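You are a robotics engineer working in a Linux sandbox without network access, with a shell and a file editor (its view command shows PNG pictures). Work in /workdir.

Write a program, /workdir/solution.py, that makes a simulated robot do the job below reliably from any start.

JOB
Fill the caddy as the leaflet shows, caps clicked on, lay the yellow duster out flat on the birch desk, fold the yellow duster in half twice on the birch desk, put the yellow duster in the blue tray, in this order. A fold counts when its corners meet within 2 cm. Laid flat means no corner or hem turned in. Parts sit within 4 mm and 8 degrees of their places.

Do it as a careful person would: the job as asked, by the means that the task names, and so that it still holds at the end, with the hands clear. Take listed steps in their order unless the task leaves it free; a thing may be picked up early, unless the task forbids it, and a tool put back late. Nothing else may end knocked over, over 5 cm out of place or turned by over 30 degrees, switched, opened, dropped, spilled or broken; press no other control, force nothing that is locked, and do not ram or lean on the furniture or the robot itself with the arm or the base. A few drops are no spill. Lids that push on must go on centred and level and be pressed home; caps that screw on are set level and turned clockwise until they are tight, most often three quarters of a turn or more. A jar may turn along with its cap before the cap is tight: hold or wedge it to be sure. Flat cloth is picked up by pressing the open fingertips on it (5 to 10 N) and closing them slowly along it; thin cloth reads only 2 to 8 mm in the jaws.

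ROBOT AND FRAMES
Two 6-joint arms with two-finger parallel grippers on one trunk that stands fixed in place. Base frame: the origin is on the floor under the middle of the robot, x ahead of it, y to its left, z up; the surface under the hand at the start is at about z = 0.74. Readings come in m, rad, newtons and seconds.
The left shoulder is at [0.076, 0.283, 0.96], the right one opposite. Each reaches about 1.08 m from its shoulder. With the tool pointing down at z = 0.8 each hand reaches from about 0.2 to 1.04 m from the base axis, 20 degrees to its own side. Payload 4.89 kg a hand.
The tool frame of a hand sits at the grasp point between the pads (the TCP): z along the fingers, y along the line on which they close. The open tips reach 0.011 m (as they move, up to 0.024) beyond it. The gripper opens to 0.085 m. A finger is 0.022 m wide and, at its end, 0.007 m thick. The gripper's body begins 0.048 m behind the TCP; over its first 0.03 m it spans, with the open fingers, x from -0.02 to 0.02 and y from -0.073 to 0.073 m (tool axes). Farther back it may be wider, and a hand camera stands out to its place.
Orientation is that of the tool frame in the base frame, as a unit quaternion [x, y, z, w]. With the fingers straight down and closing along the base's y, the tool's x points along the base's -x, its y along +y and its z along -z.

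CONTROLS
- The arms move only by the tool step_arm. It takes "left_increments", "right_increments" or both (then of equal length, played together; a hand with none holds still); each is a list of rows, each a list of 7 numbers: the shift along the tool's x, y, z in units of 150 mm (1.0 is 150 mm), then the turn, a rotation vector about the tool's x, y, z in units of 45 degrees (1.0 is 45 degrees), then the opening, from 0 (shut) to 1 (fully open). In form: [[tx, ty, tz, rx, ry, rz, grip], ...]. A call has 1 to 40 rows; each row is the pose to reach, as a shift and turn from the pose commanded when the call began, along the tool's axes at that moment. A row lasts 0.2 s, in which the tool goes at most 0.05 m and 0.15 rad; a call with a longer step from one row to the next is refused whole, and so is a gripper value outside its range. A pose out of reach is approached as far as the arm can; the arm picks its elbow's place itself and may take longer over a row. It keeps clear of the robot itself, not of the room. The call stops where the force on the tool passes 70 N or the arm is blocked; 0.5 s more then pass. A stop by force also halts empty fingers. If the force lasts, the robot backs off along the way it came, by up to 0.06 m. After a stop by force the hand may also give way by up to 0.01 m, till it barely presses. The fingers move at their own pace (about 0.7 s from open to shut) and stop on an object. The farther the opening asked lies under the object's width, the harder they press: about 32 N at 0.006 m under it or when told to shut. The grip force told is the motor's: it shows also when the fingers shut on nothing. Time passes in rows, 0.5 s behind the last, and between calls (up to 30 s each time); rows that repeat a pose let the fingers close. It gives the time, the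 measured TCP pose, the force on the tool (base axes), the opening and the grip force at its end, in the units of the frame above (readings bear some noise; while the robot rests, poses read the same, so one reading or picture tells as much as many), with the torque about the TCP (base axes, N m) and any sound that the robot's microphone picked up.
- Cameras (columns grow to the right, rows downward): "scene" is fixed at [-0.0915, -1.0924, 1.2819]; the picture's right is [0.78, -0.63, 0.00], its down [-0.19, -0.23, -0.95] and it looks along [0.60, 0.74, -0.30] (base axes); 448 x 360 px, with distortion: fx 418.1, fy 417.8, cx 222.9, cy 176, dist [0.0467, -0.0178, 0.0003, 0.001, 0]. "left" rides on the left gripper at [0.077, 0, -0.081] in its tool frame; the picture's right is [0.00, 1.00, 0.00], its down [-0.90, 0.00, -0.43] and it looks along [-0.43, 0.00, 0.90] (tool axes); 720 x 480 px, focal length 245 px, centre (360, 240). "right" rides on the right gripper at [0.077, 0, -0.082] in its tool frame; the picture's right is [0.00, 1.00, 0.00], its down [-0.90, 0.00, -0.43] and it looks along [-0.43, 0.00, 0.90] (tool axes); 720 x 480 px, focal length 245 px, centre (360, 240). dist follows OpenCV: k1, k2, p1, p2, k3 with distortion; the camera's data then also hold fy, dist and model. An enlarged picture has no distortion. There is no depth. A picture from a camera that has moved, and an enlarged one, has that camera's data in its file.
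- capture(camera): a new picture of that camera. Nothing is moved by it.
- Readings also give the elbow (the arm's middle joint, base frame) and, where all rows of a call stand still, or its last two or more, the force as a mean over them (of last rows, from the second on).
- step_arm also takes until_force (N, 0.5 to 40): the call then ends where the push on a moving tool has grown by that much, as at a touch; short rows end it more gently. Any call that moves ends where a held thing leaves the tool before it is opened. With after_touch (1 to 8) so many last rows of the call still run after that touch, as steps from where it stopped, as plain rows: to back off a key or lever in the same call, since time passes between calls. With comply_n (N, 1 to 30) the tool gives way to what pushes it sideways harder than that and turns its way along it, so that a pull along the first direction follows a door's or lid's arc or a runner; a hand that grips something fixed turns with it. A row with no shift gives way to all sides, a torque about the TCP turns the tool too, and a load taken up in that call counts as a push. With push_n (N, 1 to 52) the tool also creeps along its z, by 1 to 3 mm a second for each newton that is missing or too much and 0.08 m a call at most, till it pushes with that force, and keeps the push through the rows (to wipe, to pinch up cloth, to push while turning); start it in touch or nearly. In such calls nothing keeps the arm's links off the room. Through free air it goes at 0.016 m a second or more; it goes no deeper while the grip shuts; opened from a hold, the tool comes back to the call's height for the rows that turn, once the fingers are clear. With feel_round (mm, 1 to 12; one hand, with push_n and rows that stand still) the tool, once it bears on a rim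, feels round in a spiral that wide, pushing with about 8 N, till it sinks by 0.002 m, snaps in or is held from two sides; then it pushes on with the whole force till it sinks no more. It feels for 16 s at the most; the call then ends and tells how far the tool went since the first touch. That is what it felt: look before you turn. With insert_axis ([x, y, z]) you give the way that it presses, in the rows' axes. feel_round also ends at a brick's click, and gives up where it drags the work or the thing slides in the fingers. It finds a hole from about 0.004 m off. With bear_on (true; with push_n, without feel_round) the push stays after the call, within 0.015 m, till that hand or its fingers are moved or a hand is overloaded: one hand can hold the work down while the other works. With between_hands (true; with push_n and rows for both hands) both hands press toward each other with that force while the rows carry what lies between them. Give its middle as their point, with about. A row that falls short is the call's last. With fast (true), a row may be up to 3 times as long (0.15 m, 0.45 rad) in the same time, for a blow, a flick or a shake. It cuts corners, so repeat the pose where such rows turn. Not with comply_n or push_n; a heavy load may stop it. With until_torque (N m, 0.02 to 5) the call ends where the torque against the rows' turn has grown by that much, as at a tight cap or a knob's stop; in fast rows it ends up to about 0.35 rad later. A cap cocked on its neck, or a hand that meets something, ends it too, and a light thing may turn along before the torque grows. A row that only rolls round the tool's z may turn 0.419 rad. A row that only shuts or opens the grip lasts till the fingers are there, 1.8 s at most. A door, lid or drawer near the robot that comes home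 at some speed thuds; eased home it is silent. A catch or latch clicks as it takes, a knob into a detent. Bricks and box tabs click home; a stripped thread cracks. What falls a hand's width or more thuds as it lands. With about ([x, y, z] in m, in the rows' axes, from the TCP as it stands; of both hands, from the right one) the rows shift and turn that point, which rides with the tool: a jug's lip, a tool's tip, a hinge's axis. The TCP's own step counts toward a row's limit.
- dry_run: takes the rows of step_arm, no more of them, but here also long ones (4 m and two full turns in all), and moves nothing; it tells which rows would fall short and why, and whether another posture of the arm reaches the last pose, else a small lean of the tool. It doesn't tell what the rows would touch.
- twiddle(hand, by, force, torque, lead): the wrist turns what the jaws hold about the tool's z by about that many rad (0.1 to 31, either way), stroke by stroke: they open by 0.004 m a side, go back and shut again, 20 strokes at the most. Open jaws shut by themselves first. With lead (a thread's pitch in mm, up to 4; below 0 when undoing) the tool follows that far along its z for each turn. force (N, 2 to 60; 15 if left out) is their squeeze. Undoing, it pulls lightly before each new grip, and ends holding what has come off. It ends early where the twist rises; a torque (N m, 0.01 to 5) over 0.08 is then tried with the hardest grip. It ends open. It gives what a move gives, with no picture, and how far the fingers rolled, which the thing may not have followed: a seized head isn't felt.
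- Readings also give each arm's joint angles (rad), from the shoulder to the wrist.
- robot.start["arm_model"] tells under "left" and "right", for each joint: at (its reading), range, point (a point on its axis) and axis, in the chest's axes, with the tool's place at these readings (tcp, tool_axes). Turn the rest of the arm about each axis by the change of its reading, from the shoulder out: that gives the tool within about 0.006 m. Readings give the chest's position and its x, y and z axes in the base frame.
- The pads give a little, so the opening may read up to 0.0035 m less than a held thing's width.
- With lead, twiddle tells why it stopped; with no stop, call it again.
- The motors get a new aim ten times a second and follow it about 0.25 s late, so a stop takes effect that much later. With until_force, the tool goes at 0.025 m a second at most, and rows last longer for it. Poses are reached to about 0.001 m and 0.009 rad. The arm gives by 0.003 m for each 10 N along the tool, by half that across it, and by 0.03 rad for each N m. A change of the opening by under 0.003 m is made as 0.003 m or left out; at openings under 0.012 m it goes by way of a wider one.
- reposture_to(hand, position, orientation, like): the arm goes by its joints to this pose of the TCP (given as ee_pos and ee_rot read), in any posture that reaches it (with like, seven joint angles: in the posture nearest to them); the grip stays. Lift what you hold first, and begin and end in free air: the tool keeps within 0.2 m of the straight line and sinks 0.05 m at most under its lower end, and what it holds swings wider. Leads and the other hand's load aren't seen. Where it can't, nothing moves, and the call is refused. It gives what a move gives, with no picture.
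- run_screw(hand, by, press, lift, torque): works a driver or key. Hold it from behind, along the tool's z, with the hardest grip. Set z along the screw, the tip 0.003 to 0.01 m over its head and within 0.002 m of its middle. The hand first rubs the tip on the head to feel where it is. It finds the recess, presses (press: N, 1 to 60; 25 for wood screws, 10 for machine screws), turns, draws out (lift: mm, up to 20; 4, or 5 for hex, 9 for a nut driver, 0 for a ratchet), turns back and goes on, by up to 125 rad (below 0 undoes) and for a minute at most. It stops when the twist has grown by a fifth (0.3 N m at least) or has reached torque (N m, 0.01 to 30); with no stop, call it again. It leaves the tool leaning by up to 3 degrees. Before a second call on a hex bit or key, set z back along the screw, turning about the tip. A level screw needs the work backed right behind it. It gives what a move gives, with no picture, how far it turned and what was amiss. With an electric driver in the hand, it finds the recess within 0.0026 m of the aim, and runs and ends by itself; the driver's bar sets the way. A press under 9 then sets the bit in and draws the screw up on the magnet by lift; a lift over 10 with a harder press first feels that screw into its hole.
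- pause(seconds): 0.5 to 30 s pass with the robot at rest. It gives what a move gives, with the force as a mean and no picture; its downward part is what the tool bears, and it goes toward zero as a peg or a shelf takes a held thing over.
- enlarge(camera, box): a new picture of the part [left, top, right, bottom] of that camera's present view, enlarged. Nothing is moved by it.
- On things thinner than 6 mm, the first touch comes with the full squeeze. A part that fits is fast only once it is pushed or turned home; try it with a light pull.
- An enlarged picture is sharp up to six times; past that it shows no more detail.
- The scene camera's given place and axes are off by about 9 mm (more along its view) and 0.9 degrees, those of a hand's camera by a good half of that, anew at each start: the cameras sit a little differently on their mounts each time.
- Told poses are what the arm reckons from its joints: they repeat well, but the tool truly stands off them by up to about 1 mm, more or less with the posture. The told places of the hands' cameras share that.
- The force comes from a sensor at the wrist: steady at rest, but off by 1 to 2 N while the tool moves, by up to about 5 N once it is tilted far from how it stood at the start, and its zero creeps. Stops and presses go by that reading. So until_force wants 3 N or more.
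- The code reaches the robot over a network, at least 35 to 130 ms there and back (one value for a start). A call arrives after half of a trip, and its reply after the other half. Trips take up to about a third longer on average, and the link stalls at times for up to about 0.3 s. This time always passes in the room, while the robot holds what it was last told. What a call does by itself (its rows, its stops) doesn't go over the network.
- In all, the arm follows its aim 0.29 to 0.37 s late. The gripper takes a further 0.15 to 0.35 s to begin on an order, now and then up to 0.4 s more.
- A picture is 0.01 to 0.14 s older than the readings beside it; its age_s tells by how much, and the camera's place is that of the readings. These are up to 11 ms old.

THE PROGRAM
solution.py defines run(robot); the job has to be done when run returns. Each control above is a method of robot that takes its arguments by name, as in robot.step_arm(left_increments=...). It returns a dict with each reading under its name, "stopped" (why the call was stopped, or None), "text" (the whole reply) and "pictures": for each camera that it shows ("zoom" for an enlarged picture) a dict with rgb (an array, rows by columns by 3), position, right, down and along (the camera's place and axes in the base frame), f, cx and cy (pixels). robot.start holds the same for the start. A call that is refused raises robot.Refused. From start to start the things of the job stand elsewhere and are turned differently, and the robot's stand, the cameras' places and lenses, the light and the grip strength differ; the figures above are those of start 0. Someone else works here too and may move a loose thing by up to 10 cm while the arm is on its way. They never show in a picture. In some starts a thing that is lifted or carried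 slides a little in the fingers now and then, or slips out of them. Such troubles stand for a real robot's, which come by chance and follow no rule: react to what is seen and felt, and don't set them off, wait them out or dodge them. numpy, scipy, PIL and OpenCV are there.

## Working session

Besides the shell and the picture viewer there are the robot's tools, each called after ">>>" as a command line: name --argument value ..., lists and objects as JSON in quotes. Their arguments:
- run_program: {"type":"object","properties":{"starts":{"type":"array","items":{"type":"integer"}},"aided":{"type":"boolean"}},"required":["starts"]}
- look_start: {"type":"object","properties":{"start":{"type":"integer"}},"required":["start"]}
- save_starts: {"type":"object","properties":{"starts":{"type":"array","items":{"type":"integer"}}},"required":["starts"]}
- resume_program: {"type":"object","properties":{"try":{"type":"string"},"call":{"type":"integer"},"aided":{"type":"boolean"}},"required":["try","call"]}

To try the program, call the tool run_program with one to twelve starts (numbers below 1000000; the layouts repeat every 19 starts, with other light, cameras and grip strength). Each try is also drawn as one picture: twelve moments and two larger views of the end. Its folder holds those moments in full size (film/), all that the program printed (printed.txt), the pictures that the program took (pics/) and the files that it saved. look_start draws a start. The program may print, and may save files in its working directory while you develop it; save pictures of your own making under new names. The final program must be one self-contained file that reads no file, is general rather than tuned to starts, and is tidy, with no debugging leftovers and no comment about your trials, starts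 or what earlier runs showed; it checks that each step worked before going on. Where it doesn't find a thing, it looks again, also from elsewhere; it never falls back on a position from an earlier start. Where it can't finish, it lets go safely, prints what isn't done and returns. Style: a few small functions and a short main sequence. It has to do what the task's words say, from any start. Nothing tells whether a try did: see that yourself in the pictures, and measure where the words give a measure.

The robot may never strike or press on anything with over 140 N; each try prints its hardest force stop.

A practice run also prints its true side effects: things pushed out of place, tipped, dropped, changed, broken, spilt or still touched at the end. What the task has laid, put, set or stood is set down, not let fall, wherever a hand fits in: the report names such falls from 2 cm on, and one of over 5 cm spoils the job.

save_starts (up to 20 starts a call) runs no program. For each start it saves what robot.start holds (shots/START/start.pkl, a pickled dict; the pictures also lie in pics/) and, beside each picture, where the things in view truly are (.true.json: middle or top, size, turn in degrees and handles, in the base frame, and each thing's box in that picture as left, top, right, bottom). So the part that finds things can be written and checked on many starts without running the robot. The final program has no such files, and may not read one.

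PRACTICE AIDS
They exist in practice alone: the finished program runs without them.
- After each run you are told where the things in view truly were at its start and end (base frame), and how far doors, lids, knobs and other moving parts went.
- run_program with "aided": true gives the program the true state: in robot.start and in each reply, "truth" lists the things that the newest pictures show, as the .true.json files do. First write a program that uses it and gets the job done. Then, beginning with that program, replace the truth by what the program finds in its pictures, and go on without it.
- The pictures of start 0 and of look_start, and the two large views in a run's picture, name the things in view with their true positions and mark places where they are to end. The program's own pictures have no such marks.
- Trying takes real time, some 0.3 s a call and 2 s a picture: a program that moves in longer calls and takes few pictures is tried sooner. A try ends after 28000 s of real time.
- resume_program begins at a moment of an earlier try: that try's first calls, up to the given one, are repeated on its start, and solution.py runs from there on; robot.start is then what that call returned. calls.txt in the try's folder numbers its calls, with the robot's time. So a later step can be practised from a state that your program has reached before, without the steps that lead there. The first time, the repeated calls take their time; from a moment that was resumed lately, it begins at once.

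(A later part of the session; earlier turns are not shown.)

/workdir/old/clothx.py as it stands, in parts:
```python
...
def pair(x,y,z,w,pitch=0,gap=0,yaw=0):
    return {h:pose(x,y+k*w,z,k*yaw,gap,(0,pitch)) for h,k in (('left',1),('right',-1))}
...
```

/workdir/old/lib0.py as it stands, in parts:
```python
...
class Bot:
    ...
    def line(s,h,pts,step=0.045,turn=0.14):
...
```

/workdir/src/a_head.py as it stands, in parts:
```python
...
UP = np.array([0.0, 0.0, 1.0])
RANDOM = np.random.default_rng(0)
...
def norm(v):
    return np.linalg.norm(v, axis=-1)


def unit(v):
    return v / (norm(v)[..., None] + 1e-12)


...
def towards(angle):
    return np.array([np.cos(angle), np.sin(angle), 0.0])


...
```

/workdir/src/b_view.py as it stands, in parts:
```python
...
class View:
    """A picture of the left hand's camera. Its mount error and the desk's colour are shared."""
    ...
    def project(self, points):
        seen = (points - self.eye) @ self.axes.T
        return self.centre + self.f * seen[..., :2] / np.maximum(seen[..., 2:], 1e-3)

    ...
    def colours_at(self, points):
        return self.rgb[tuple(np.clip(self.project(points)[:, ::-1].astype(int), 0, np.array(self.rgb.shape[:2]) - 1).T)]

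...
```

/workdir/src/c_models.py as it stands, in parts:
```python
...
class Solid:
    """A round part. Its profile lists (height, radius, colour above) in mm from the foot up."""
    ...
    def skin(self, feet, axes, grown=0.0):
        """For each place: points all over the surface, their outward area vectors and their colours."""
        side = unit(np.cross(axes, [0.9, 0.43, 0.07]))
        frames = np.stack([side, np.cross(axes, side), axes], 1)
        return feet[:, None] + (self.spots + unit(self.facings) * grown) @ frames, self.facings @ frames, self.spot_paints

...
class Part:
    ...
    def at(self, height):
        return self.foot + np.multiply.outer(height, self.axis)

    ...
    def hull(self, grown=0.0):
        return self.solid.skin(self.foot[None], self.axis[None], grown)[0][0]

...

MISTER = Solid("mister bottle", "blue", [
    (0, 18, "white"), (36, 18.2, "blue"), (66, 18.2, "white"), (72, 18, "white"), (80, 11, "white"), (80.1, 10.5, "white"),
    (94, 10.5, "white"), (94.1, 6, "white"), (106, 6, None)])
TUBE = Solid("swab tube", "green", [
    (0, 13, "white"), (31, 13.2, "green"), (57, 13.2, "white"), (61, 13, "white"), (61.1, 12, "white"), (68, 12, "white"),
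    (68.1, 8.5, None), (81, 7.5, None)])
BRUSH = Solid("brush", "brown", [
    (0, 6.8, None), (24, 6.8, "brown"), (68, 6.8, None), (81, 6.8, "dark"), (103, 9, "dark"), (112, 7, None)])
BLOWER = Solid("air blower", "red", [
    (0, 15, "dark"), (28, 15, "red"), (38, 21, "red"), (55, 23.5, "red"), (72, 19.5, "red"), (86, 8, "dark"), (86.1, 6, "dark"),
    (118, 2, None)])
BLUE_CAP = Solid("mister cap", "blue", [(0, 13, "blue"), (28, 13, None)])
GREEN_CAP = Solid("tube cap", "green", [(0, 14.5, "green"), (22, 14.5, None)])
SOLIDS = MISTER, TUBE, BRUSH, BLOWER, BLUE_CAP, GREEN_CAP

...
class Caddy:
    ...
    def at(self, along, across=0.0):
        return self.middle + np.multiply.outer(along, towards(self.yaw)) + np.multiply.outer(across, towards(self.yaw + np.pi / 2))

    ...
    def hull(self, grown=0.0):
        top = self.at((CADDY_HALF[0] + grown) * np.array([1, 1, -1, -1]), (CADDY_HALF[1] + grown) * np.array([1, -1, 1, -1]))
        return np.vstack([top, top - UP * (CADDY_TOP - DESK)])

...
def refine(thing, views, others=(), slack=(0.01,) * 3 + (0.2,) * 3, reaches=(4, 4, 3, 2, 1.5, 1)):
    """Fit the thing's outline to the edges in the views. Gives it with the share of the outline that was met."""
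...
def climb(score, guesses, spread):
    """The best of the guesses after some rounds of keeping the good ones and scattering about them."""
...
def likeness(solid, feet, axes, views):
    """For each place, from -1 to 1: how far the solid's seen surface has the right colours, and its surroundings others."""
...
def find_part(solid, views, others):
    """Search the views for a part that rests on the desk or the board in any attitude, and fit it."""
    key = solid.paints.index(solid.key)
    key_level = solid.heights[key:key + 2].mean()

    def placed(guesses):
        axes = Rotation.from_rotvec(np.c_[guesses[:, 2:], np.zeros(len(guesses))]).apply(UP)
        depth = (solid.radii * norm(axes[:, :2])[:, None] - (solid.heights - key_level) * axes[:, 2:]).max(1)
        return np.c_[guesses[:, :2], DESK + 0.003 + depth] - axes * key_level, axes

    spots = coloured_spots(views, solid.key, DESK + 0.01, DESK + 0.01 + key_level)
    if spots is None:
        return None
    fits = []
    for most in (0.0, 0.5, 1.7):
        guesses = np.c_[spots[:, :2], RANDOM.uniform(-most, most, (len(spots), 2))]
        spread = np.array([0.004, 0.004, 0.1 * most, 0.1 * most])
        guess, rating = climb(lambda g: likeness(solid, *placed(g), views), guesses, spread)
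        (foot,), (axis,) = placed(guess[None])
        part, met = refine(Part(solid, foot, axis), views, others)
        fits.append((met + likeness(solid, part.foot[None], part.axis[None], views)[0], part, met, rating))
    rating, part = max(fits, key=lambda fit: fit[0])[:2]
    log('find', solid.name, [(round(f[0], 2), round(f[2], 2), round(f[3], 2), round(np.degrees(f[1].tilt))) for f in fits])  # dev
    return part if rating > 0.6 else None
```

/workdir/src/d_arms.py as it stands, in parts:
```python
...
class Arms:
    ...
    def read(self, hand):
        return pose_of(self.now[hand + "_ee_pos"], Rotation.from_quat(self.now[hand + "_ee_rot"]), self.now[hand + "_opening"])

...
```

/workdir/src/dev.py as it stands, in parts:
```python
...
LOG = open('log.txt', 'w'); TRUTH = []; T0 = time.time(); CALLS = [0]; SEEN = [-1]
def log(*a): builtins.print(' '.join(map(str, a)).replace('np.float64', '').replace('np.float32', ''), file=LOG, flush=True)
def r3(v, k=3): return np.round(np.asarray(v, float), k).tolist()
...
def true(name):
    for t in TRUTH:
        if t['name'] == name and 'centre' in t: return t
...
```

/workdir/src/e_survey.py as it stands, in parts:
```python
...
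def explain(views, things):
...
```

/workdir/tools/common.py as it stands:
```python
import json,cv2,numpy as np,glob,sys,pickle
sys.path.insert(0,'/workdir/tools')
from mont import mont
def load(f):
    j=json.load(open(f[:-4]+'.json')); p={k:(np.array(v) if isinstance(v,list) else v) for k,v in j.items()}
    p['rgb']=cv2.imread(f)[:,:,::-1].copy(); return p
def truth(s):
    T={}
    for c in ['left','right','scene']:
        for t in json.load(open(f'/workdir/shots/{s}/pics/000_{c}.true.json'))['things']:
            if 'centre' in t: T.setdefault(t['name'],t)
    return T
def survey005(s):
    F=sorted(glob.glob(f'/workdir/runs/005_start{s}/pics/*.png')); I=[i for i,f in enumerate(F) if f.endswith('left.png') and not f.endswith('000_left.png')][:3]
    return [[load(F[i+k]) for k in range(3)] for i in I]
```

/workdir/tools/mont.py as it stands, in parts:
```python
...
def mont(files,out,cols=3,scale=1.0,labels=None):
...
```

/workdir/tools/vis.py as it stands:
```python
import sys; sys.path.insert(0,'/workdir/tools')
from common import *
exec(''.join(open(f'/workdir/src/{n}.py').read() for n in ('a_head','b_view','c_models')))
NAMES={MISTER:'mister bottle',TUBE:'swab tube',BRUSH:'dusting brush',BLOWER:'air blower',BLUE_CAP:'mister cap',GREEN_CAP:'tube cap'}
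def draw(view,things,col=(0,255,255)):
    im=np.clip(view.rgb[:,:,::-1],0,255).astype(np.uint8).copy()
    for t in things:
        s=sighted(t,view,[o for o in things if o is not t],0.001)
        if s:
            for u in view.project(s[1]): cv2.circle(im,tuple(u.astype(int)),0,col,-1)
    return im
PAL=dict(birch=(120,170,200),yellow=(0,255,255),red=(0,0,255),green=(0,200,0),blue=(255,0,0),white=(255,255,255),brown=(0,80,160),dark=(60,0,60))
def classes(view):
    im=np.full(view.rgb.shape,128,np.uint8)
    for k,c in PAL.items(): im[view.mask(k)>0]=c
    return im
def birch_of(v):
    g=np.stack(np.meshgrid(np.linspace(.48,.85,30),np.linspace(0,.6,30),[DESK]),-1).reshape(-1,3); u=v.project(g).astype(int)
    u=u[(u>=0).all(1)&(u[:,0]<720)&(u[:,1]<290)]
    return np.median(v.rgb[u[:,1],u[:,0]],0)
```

```bash
cd /workdir; cat > tools/t_fing.py <<'E'
exec(open('/workdir/tools/vis.py').read())
import re
ims=[]
for s in sys.argv[2:]:
    d=f'/workdir/runs/{sys.argv[1]}_start{s}'; L=open(d+'/log.txt').read(); m=re.search(r'MOUNT (\[.*?\]) (\[.*?\])',L); View.mount=np.array(eval(m[1])); View.birch=np.array(eval(m[2]))
    v=View(load(d+'/pics/000_left.png')); st=pickle.load(open(f'/workdir/shots/{s}/start.pkl','rb'))
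    R=Rotation.from_quat(st['left_ee_rot']); p=np.array(st['left_ee_pos']); print(s,np.round(R.inv().apply(v.told_eye-p),4),np.round(R.inv().apply(v.told_axes),3).tolist())
    im=cv2.resize(v.rgb[260:400,180:540,::-1].astype(np.uint8),None,fx=4,fy=4,interpolation=cv2.INTER_CUBIC); im=np.clip(im*1.6,0,255).astype(np.uint8)
    for sg in (-1,1):
        pts=p+R.apply([(0.011,sg*0.0426,-0.02),(0.011,sg*0.0426,0.011),(-0.011,sg*0.0426,0.011),(-0.011,sg*0.0426,-0.02)])
        u=(v.project(pts)-(180,260))*4; cv2.polylines(im,[u.astype(np.int32)],False,(0,0,255),1)
    ims.append(im)
mont(ims,'/workdir/view/m.png',1,0.8)
E
python3 tools/t_fing.py 016 0 7 8
```

```text
0 [ 0.0779 -0.0004 -0.0813] [[0.002, 1.0, -0.001], [-0.903, 0.002, -0.429], [-0.429, 0.002, 0.904]]
7 [ 0.0782 -0.0006 -0.0811] [[0.0, 1.0, 0.001], [-0.903, 0.0, -0.429], [-0.429, -0.001, 0.903]]
8 [ 0.078  -0.0002 -0.0811] [[-0.0, 1.0, -0.001], [-0.903, -0.001, -0.43], [-0.43, 0.001, 0.903]]
```

View /workdir/view/m.png

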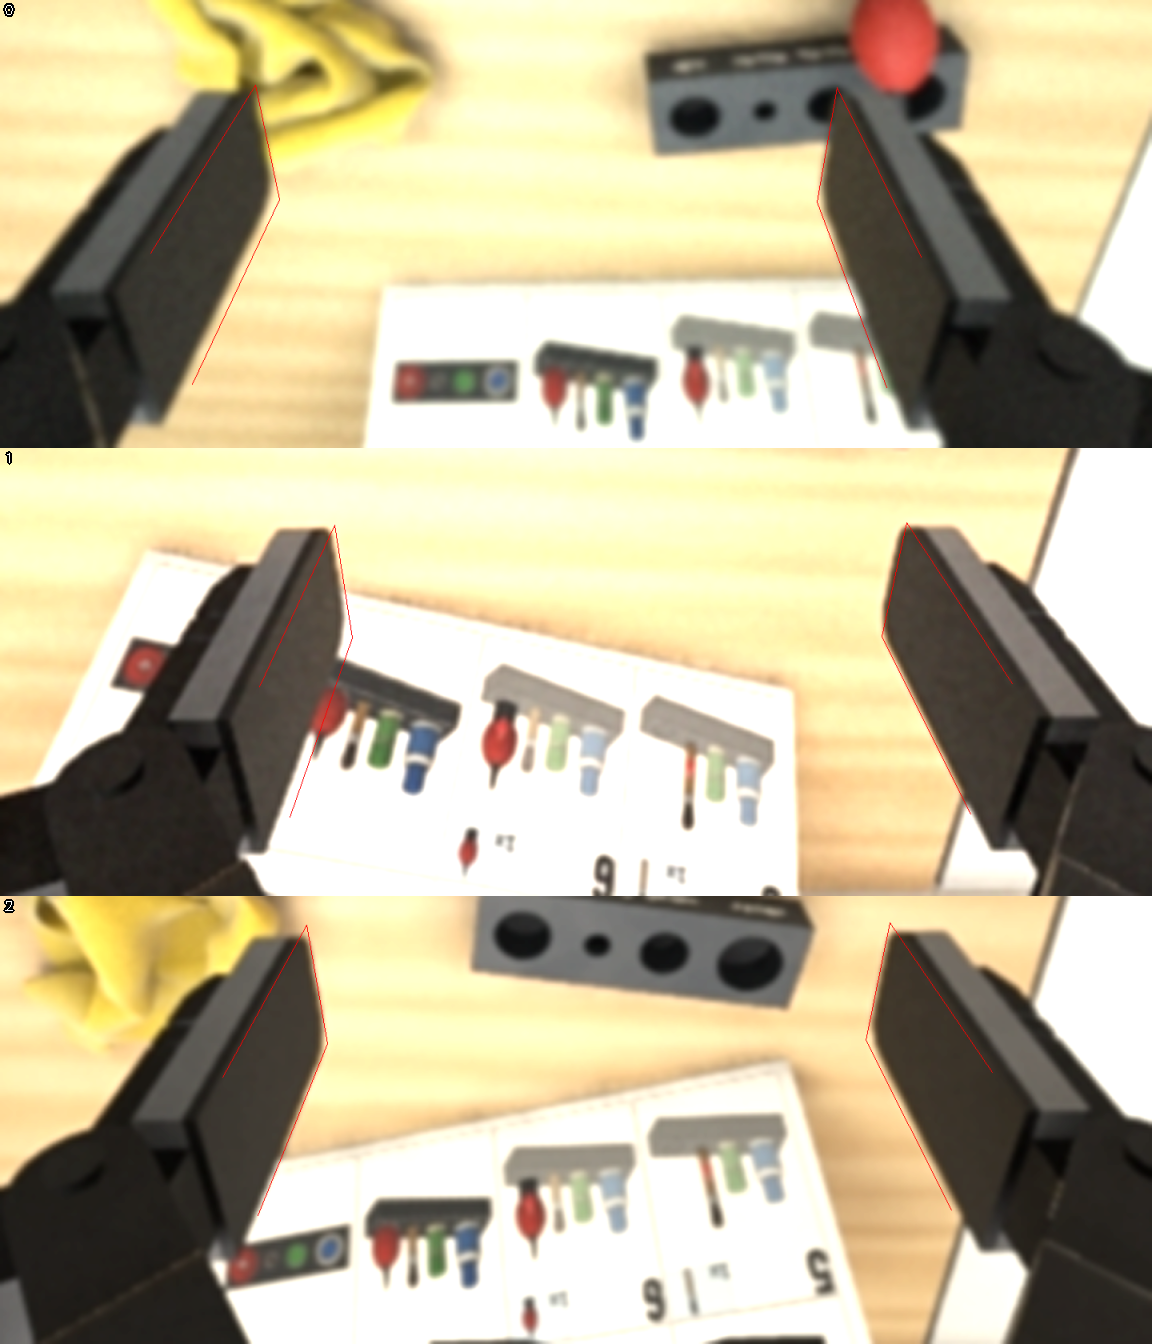

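```bash
cd /workdir; python3 - <<'E'
import json,glob
seen=set()
for f in glob.glob('shots/0/pics/*.true.json'):
    j=json.load(open(f)); print([k for k in j])
    for t in j['things']:
        if t['name'] not in seen and ('goal' in t['name'] or 'leaf' in t['name']): print(t); seen.add(t['name'])
E
grep -h -o "'[^']*\(sound\|click\|snap\|heard\|micro\)[^']*'" runs/016_*/log.txt | sort | uniq -c; grep -h "SHORT tube cap" -B1 runs/016_start{0,6}/log.txt | cut -c1-420; ls view runs/002_start2/pics runs/003_start2/pics | head -60 | tr '\n' ' '
```

```text
['time_s', 'things']
['time_s', 'things']
['time_s', 'things']
      3 'heard: snap'
  #104 t=252.2 re=443 l n=10 aim=[0.743, 0.504, 0.824, 0.001, 0.005, 1.745, 0.0] d=[-0.3, 0.2, 26.5] F=[0.5, -0.2, 1.2] op=0.0281 gf=32.2 ["stopped in row 3 (left hand): the force on the tool changed by as much as was asked; the commanded pose now lies on the row's line, as far along as the tool got"]
SHORT tube cap 22.5
  #105 t=263.3 re=465 l n=3 aim=[0.743, 0.504, 0.85, -0.006, 0.002, 1.745, 0.0] d=[2.8, -2.1, -9.2] F=[-0.3, -0.1, 3.8] op=0.0281 gf=31.6 ['the left tool went since the first touch: [0.0025, -0.002, -0.009]', 'heard: snap', 'stopped in row 3 (left hand): it sank and bears again, or is held from two sides; the commanded pose is now the measured one']
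SHORT tube cap 13.3  first touch: [0.0025, -0.002, -0.009]
--
  #130 t=291.6 re=488 l n=10 aim=[0.768, 0.442, 0.827, 0.016, 0.054, -1.222, 0.0] d=[-0.3, 0.9, 23.6] F=[0.4, -0.2, 1.5] op=0.0284 gf=33.7 ["stopped in row 3 (left hand): the force on the tool changed by as much as was asked; the commanded pose now lies on the row's line, as far along as the tool got"]
SHORT tube cap 19.6
  #131 t=295.9 re=498 l n=3 aim=[0.768, 0.443, 0.85, 0.016, 0.057, -1.228, 0.0] d=[1.9, 0.7, -18.9] F=[-2.0, -1.3, 4.9] op=0.0281 gf=34.0 ['the left tool went since the first touch: [0.0016, 0.0005, -0.0184]', 'heard: snap', 'stopped in row 3 (left hand): it sank and bears again, or is held from two sides; the commanded pose is now the measured one']
SHORT tube cap 0.7 the first touch: [0.0016, 0.0005, -0.0184]
runs/002_start2/pics: 000_left.json 000_left.png 000_right.json 000_right.png 000_scene.json 000_scene.png 002_left.json 002_left.png 003_zoom.json 003_zoom.png 006_left.json 006_left.png 007_zoom.json 007_zoom.png 008_zoom.json 008_zoom.png 010_zoom.json 010_zoom.png  runs/003_start2/pics: 000_left.json 000_left.png 000_right.json 000_right.png 000_scene.json 000_scene.png 002_right.json 002_right.png 003_zoom.json 003_zoom.png 010_right.json 010_right.png 012_right.json 012_right.png 016_scene.json 016_scene.png 017_left.json 017_left.png 024_right.json 024_right.png  view: a.png b.png m.png 
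```

```bash
cd /workdir; cat >> tools/vis.py <<'E'
def kept(f):
    k=pickle.load(open(f,'rb')); View.mount=k['mount']; View.birch=k['birch']; V=[]
    for rgb,eye,axes,fo,c in k['views']:
        v=View(dict(rgb=rgb,position=eye,right=axes[0],down=axes[1],along=axes[2],f=fo,cx=c[0],cy=c[1])); v.rgb=rgb.astype(np.float32); V.append(v)
    so=[s for s in SOLIDS if s.name==k['solid']][0]
    return so,V,{t['name']:t for t in k['truth'] if 'centre' in t}
E
cat > tools/t_prof.py <<'E'
exec(open('/workdir/tools/vis.py').read())
def log(*a): pass
ims=[]
for f in sorted(glob.glob('/workdir/runs/016_start6/v*.pkl')):
    so,V,T=kept(f); t=T[NAMES[so]]
    if t['tilt']<80: continue
    p=find_part(so,V,[]); c=np.array(t['centre'])+(-0.001,0,0); ax=unit(p.axis*(1,1,0)); print(so.name,t,ax)
    for v in V:
        side=unit(np.cross(ax,v.eye-c)); h=np.arange(-5,115,0.125)/1000; r=np.arange(-25,25,0.125)/1000
        P=c+np.multiply.outer(h-so.length/2,ax)[None]+np.multiply.outer(r,side)[:,None]; u=v.project(P).astype(np.float32)-0.5
        im=cv2.remap(v.rgb,u[...,0],u[...,1],cv2.INTER_CUBIC)[:,:,::-1].clip(0,255).astype(np.uint8).copy()
        for k in range(0,115,5): cv2.line(im,((k+5)*8,0),((k+5)*8,30 if k%10==0 else 15),(0,0,255),1); k%10==0 and cv2.putText(im,str(k),((k+5)*8-8,45),0,0.5,(0,0,255),1)
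        for sg in (-1,1): cv2.polylines(im,[np.c_[(so.heights*1000+5)*8,200+sg*so.radii*8000].astype(np.int32)],False,(0,255,255),1)
        print(round(float(unit(v.eye-c)@ax),2)); ims.append(im)
mont(ims,'/workdir/view/m.png',2,0.8)
E
python3 tools/t_prof.py
```

```text
mister bottle {'name': 'mister bottle', 'centre': [0.703, 0.37, 0.759], 'size': [0.037, 0.037, 0.106], 'yaw': 88.0, 'tilt': 90, 'foot_top_z': [0.733, 0.785]} [ 0.99964597 -0.0266069  -0.        ]
0.02
-0.28
0.04
swab tube {'name': 'swab tube', 'centre': [0.553, 0.512, 0.754], 'size': [0.027, 0.027, 0.081], 'yaw': -173.0, 'tilt': 90, 'foot_top_z': [0.736, 0.771]} [-0.11402792  0.99347755  0.        ]
-0.25
0.05
0.29
```

View /workdir/view/m.png

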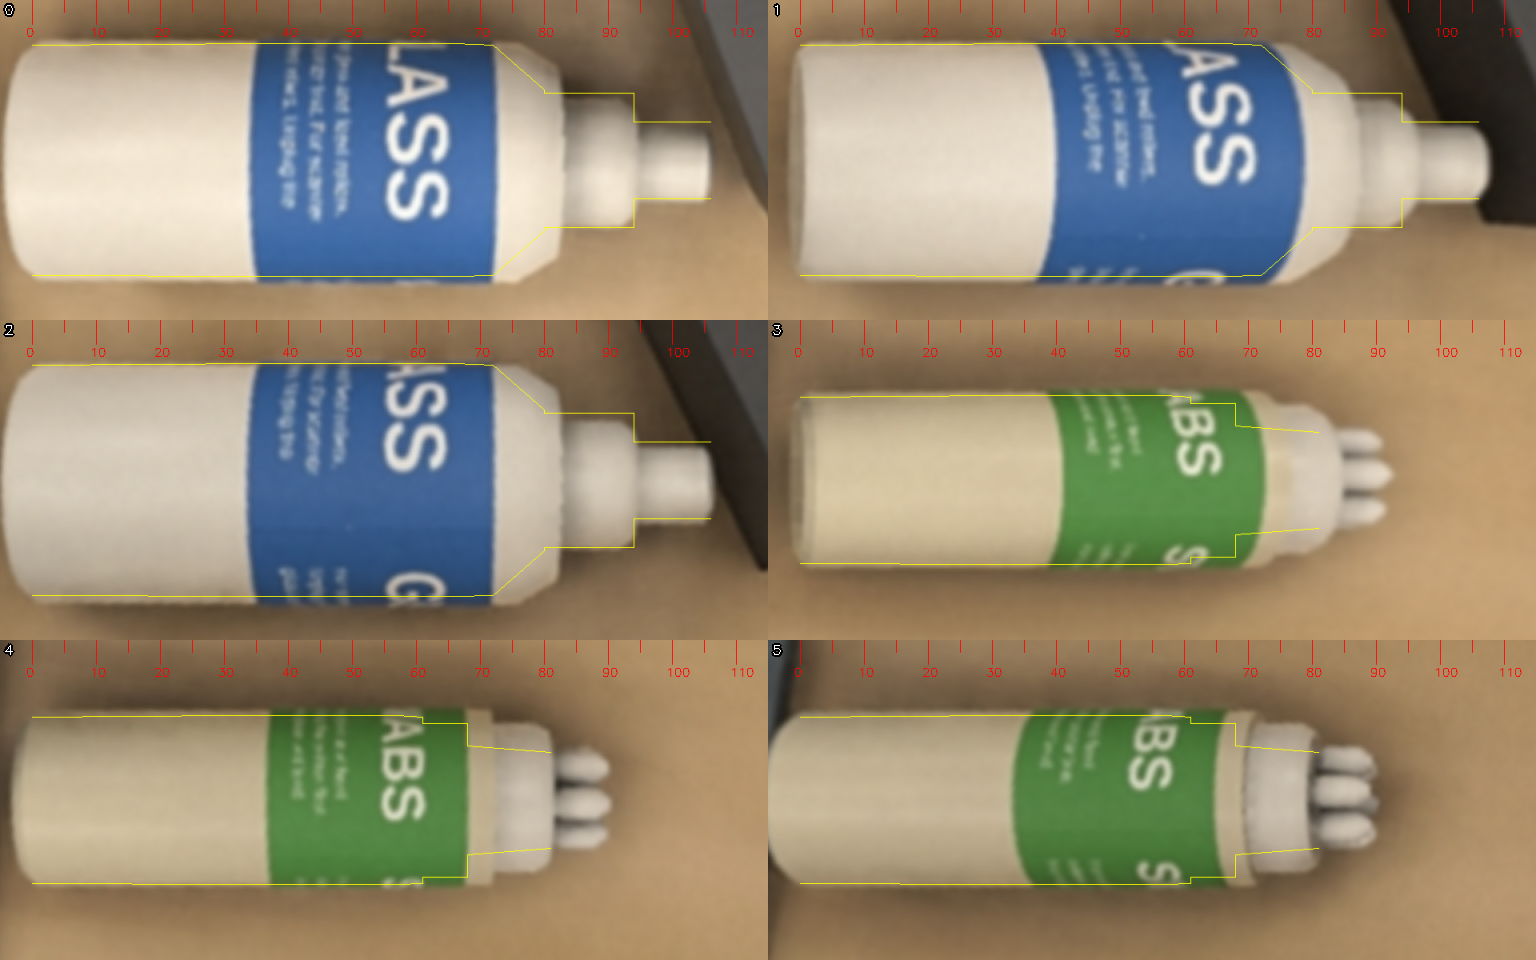

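```bash
cd /workdir; python3 - <<'E'
s=open('src/c_models.py').read()
a=s.index('MISTER = Solid'); b=s.index('BRUSH = Solid')
s=s[:a]+'''MISTER = Solid("mister bottle", "blue", [
    (0, 18.4, "white"), (36, 18.5, "blue"), (72.5, 18.5, "white"), (77, 18.4, "white"), (82, 15, "white"), (82.1, 10, "white"),
    (94, 10, "white"), (94.1, 6, "white"), (106, 6, None)])
TUBE = Solid("swab tube", "green", [
    (0, 13.4, None), (37.5, 13.5, "green"), (68, 13.5, None), (72, 13.4, "white"), (72.1, 11.5, "white"), (81, 11.5, "white"),
    (81.1, 8.5, None), (89, 8, None)])
'''+s[b:]
open('src/c_models.py','w').write(s)
E
cat > tools/t_cap.py <<'E'
exec(open('/workdir/tools/vis.py').read())
def log(*a): pass
ims=[]
for f in sorted(glob.glob('/workdir/runs/016_start[80]/v*.pkl')):
    so,V,T=kept(f); t=T[NAMES[so]]
    if 'cap' not in so.name: continue
    for v in V:
        u=v.project(np.array(t['centre'])).astype(int); ims.append(cv2.resize(v.rgb[u[1]-60:u[1]+60,u[0]-60:u[0]+60,::-1].astype(np.uint8),None,fx=2,fy=2))
mont(ims,'/workdir/view/m.png',6,1)
E
python3 tools/t_cap.py
```

```text
(no output)
```

View /workdir/view/m.png

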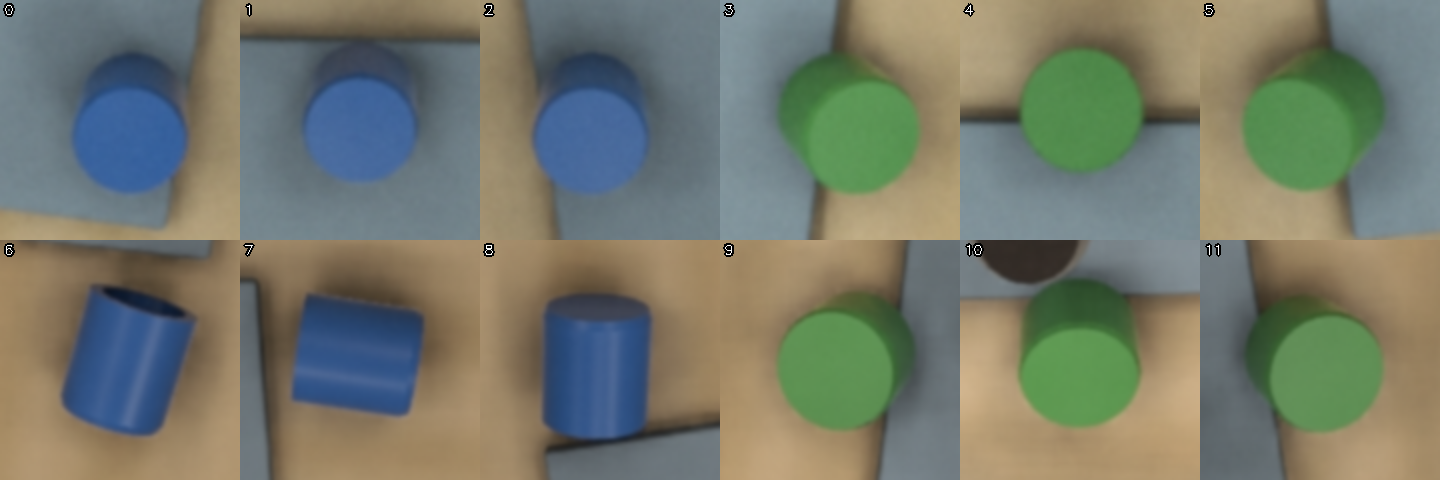

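```bash
cd /workdir; grep -h "^find brush" runs/016_start*/log.txt | cut -c1-150; python3 - <<'E'
s=open('src/c_models.py').read()
a=s.index('    fits = []\n    for most')
s=s[:a]+'''    starts = []
    for most in (0.0, 0.5, 1.7):
        guesses = np.c_[spots[:, :2], RANDOM.uniform(-most, most, (len(spots), 2))]
        guess, _ = climb(lambda g: likeness(solid, *placed(g), views), guesses, np.array([0.004, 0.004, 0.1 * most, 0.1 * most]))
        starts.append(guess)
    if solid in CAPS:
        starts += [np.r_[guess[:2], towards(angle)[:2] * np.pi / 2] for angle in np.arange(0, 3, 0.52)]
    fits = [rated(Part(solid, foot, axis), views, others) for foot, axis in zip(*placed(np.array(starts)))]
    part, rating = max(fits, key=lambda fit: fit[1])
    log('find', solid.name, [(round(f[1], 2), round(np.degrees(f[0].tilt))) for f in fits])  # dev
    if rating < 0.5:
        return None
    return mouth_down(part, views) if solid in CAPS else part


def rated(part, views, others, **options):
    """The part fitted to the views, and how well its outline and its colours then agree with them (2 at best)."""
    part, met = refine(part, views, others, **options)
    return part, met + likeness(part.solid, part.foot[None], part.axis[None], views)[0]


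def mouth_down(cap, views):
    """The cap with its foot at its open end, which looks darker than the closed one."""
    turned = Part(cap.solid, cap.at(cap.solid.length), -cap.axis)
    view, seen = max(((v, c) for v in views for c in (cap, turned)), key=lambda pair: unit(pair[1].foot - pair[0].eye) @ pair[1].axis)
    points, facings, _ = (values[0] for values in cap.solid.skin(seen.foot[None], seen.axis[None]))
    end = (norm(points - seen.foot) < 0.008) & (unit(facings) @ seen.axis < -0.9)
    side = (abs(unit(facings) @ seen.axis) < 0.1) & (unit(facings) @ unit(view.eye - seen.foot) > 0.1)
    ratio = view.colours_at(points[end]).mean() / view.colours_at(points[side]).mean() if side.any() else 9
    log('mouth', round(float(ratio), 2), round(seen.axis[2], 2), round(float(unit(seen.foot - view.eye) @ seen.axis), 2))  # dev
    return seen if ratio < 0.62 - 0.4 * seen.axis[2] else turned if seen is cap else cap


'''
s=s.replace("SOLIDS = MISTER, TUBE, BRUSH, BLOWER, BLUE_CAP, GREEN_CAP","CAPS = BLUE_CAP, GREEN_CAP\nSOLIDS = MISTER, TUBE, BRUSH, BLOWER, *CAPS")
open('src/c_models.py','w').write(s)
E
cat > tools/t_close.py <<'E'
exec(open('/workdir/tools/vis.py').read())
LOG=[]
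def log(*a): LOG.append(' '.join(map(str,a)).replace('np.float64','').replace('np.float32',''))
import time
for f in sorted(glob.glob(f'/workdir/runs/{sys.argv[1]}/v*.pkl')):
    so,V,T=kept(f); t=T[NAMES[so]]; LOG.clear(); t0=time.time()
    for k,o in T.items():
        s2=[s for s in SOLIDS if NAMES[s]==k and s is not so]
        if s2 and o['tilt']<5:
            for v in V: v.explain(Part(s2[0],np.array(o['centre'])-UP*s2[0].length/2,UP).hull(0.003),{*s2[0].paints,'dark'}-{None})
    p=find_part(so,V,[]); L=so.length if so is not TUBE else 0.081
    print(f[14:],np.round((p.at(L/2)-t['centre'])*1e3,1),round(np.degrees(p.tilt)),t['tilt'],round(time.time()-t0,1),' '.join(LOG)[5:])
E
python3 tools/t_close.py '016_start*'
```

```text
find brush [((1.36), (0.89), (0.59), 0), ((0.23), (0.23), (0.17), 13), ((0.5), (0.47), (0.16), 89)]
find brush [((1.63), (0.85), (0.76), 0), ((1.64), (0.85), (0.77), 0), ((1.64), (0.85), (0.75), 0)]
find brush [((1.6), (0.87), (0.73), 0), ((1.6), (0.87), (0.73), 0), ((1.59), (0.87), (0.71), 0)]
find brush [((1.66), (0.85), (0.79), 0), ((1.66), (0.85), (0.78), 0), ((1.66), (0.85), (0.76), 0)]
find brush [((0.19), (0.36), (0.04), 2), ((0.29), (0.22), (0.13), 38), ((0.46), (0.33), (0.3), 64)]
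find brush [((1.3), (0.82), (0.53), 0), ((0.28), (0.22), (0.13), 35), ((0.57), (0.43), (0.17), 89)]
find brush [((1.37), (0.78), (0.62), 0), ((1.37), (0.78), (0.66), 0), ((1.37), (0.78), (0.63), 0)]
find brush [((1.64), (0.81), (0.78), 0), ((1.64), (0.81), (0.78), 0), ((1.64), (0.81), (0.75), 0)]
find brush [((1.34), (0.85), (0.54), 0), ((0.33), (0.16), (0.22), 30), ((0.68), (0.49), (0.3), 90)]
find brush [((1.46), (0.83), (0.66), 0), ((1.46), (0.83), (0.68), 0), ((1.46), (0.82), (0.65), 0)]
016_start0/v00.pkl [-1.3 -0.5  0.8] 58 57 1.6 air blower [((0.61), 1), ((1.11), 54), ((1.76), 58)]
016_start0/v02.pkl [-2.1 -0.3 -0.8] 0 0 1.5 mister bottle [((1.29), 0), ((1.29), 0), ((1.29), 0)]
016_start0/v05.pkl [-2.  -0.1 -0.6] 0 0 0.7 swab tube [((1.55), 0), ((1.55), 0), ((1.55), 0)]
016_start0/v08.pkl [-2.4 -0.2 -1. ] 1 0 0.8 mister cap [((1.64), 1), ((1.64), 1), ((1.64), 1), ((0.91), 98), ((0.8), 93), ((0.76), 86), ((0.74), 86), ((0.79), 104), ((0.93), 80)] mouth 1.33 -1.0 0.95
016_start0/v11.pkl [-1.5  0.4 -0.7] 20 21 0.8 tube cap [((1.88), 20), ((1.86), 21), ((1.87), 20), ((1.21), 96), ((1.44), 86), ((1.31), 86), ((1.31), 80), ((1.36), 90), ((1.39), 82)] mouth 9.0 -0.94 1.0
016_start0/v14.pkl [-1.5 -0.7  0.1] 0 0 0.7 brush [((1.62), 0), ((1.62), 0), ((0.73), 93)]
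016_start0/v17.pkl [-2.   0.2 -0.3] 0 0 1.5 air blower [((1.44), 0), ((1.44), 0), ((1.44), 0)]
016_start6/v00.pkl [-1.5 -0.4 -1. ] 90 90 1.5 mister bottle [((-0.13), 3), ((0.43), 50), ((1.68), 90)]
016_start6/v02.pkl [-4.2 23.8 -0.9] 88 90 0.7 swab tube [((0.51), 2), ((0.6), 11), ((1.39), 88)]
016_start6/v04.pkl [-1.7 -0.  -0.8] 0 0 1.6 mister bottle [((1.14), 0), ((1.14), 0), ((1.14), 0)]
016_start6/v07.pkl [-1.6 -0.4 -0.4] 0 0 0.7 swab tube [((1.53), 0), ((1.53), 0), ((1.51), 0)]
016_start6/v10.pkl [-1.1 -0.1 -1.9] 1 0 0.8 mister cap [((1.66), 1), ((1.67), 1), ((1.66), 1), ((1.02), 94), ((0.95), 95), ((0.9), 89), ((0.76), 80), ((0.95), 83), ((0.96), 82)] mouth 1.37 -1.0 0.96
016_start6/v11.pkl [-1.6 -0.7 -0.3] 1 0 0.8 mister cap [((1.8), 2), ((1.76), 1), ((1.84), 1), ((0.86), 80), ((1.11), 79), ((1.19), 80), ((1.16), 81), ((0.83), 76), ((0.92), 82)] mouth 1.45 -1.0 0.96
016_start6/v14.pkl [-1.3 -0.1 -0.9] 2 0 0.8 tube cap [((1.76), 2), ((1.74), 1), ((1.73), 2), ((1.34), 81), ((1.28), 84), ((1.31), 90), ((1.32), 94), ((1.32), 94), ((1.29), 82)] mouth 1.48 -1.0 0.96
016_start6/v17.pkl [-1.2 -0.3  0.4] 0 0 0.7 brush [((1.64), 0), ((1.64), 0), ((0.28), 82)]
016_start6/v20.pkl [-1.3 -0.2 -0.1] 0 0 1.5 air blower [((1.42), 0), ((1.42), 0), ((1.42), 0)]
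016_start7/v00.pkl [-1.3 -0.7  0.3] 0 0 0.7 brush [((1.36), 0), ((1.36), 0), ((0.76), 91)]
016_start7/v01.pkl [-0.8 -0.5 -0.7] 0 0 1.6 mister bottle [((1.32), 0), ((1.32), 0), ((1.32), 0)]
016_start7/v04.pkl [-1.8 -0.1 -0.8] 0 0 0.7 swab tube [((1.64), 0), ((1.64), 0), ((1.64), 0)]
016_start7/v07.pkl [-1.6 -0.5 -1.2] 1 0 0.8 mister cap [((1.83), 1), ((1.84), 1), ((1.83), 1), ((1.0), 81), ((1.05), 84), ((0.9), 92), ((0.89), 88), ((0.93), 89), ((1.06), 82)] mouth 1.43 -1.0 0.95
016_start7/v10.pkl [-0.9 -0.2 -1. ] 1 0 0.8 tube cap [((1.78), 1), ((1.77), 2), ((1.36), 95), ((1.34), 84), ((1.3), 82), ((1.32), 88), ((1.31), 88), ((1.38), 99), ((1.24), 85)] mouth 1.5 -1.0 0.95
016_start7/v13.pkl [-1.5 -0.3  0.5] 0 0 0.7 brush [((1.64), 0), ((1.64), 0), ((0.79), 88)]
016_start7/v16.pkl [-0.9 -1.  -0.2] 0 0 1.5 air blower [((1.41), 0), ((1.41), 0), ((1.41), 0)]
016_start8/v00.pkl [-1.  -0.2 -0.6] 0 0 1.6 mister bottle [((1.24), 0), ((1.24), 0), ((1.24), 0)]
016_start8/v03.pkl [-1.  -0.1  0.1] 0 0 0.7 swab tube [((1.73), 0), ((1.73), 0), ((1.73), 0)]
016_start8/v06.pkl [-1.4 -0.7  0.3] 88 89 0.8 mister cap [((1.28), 4), ((1.29), 6), ((1.27), 4), ((1.66), 92), ((0.77), 94), ((0.97), 89), ((1.06), 86), ((0.91), 93), ((1.62), 88)] mouth 0.78 -0.04 0.28
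016_start8/v09.pkl [-1.7 -0.3 -0.7] 18 15 0.8 tube cap [((1.79), 18), ((1.79), 18), ((1.34), 103), ((1.37), 102), ((1.29), 96), ((1.27), 102), ((1.37), 96), ((1.29), 88), ((1.26), 101)] mouth 1.46 -0.95 0.92
016_start8/v12.pkl [-1.1 -0.3  0.9] 0 0 0.7 brush [((1.5), 0), ((1.49), 0), ((0.77), 89)]
016_start8/v15.pkl [-1.  -0.3  0.3] 0 0 1.6 air blower [((1.48), 0), ((1.48), 0), ((1.48), 0)]
```

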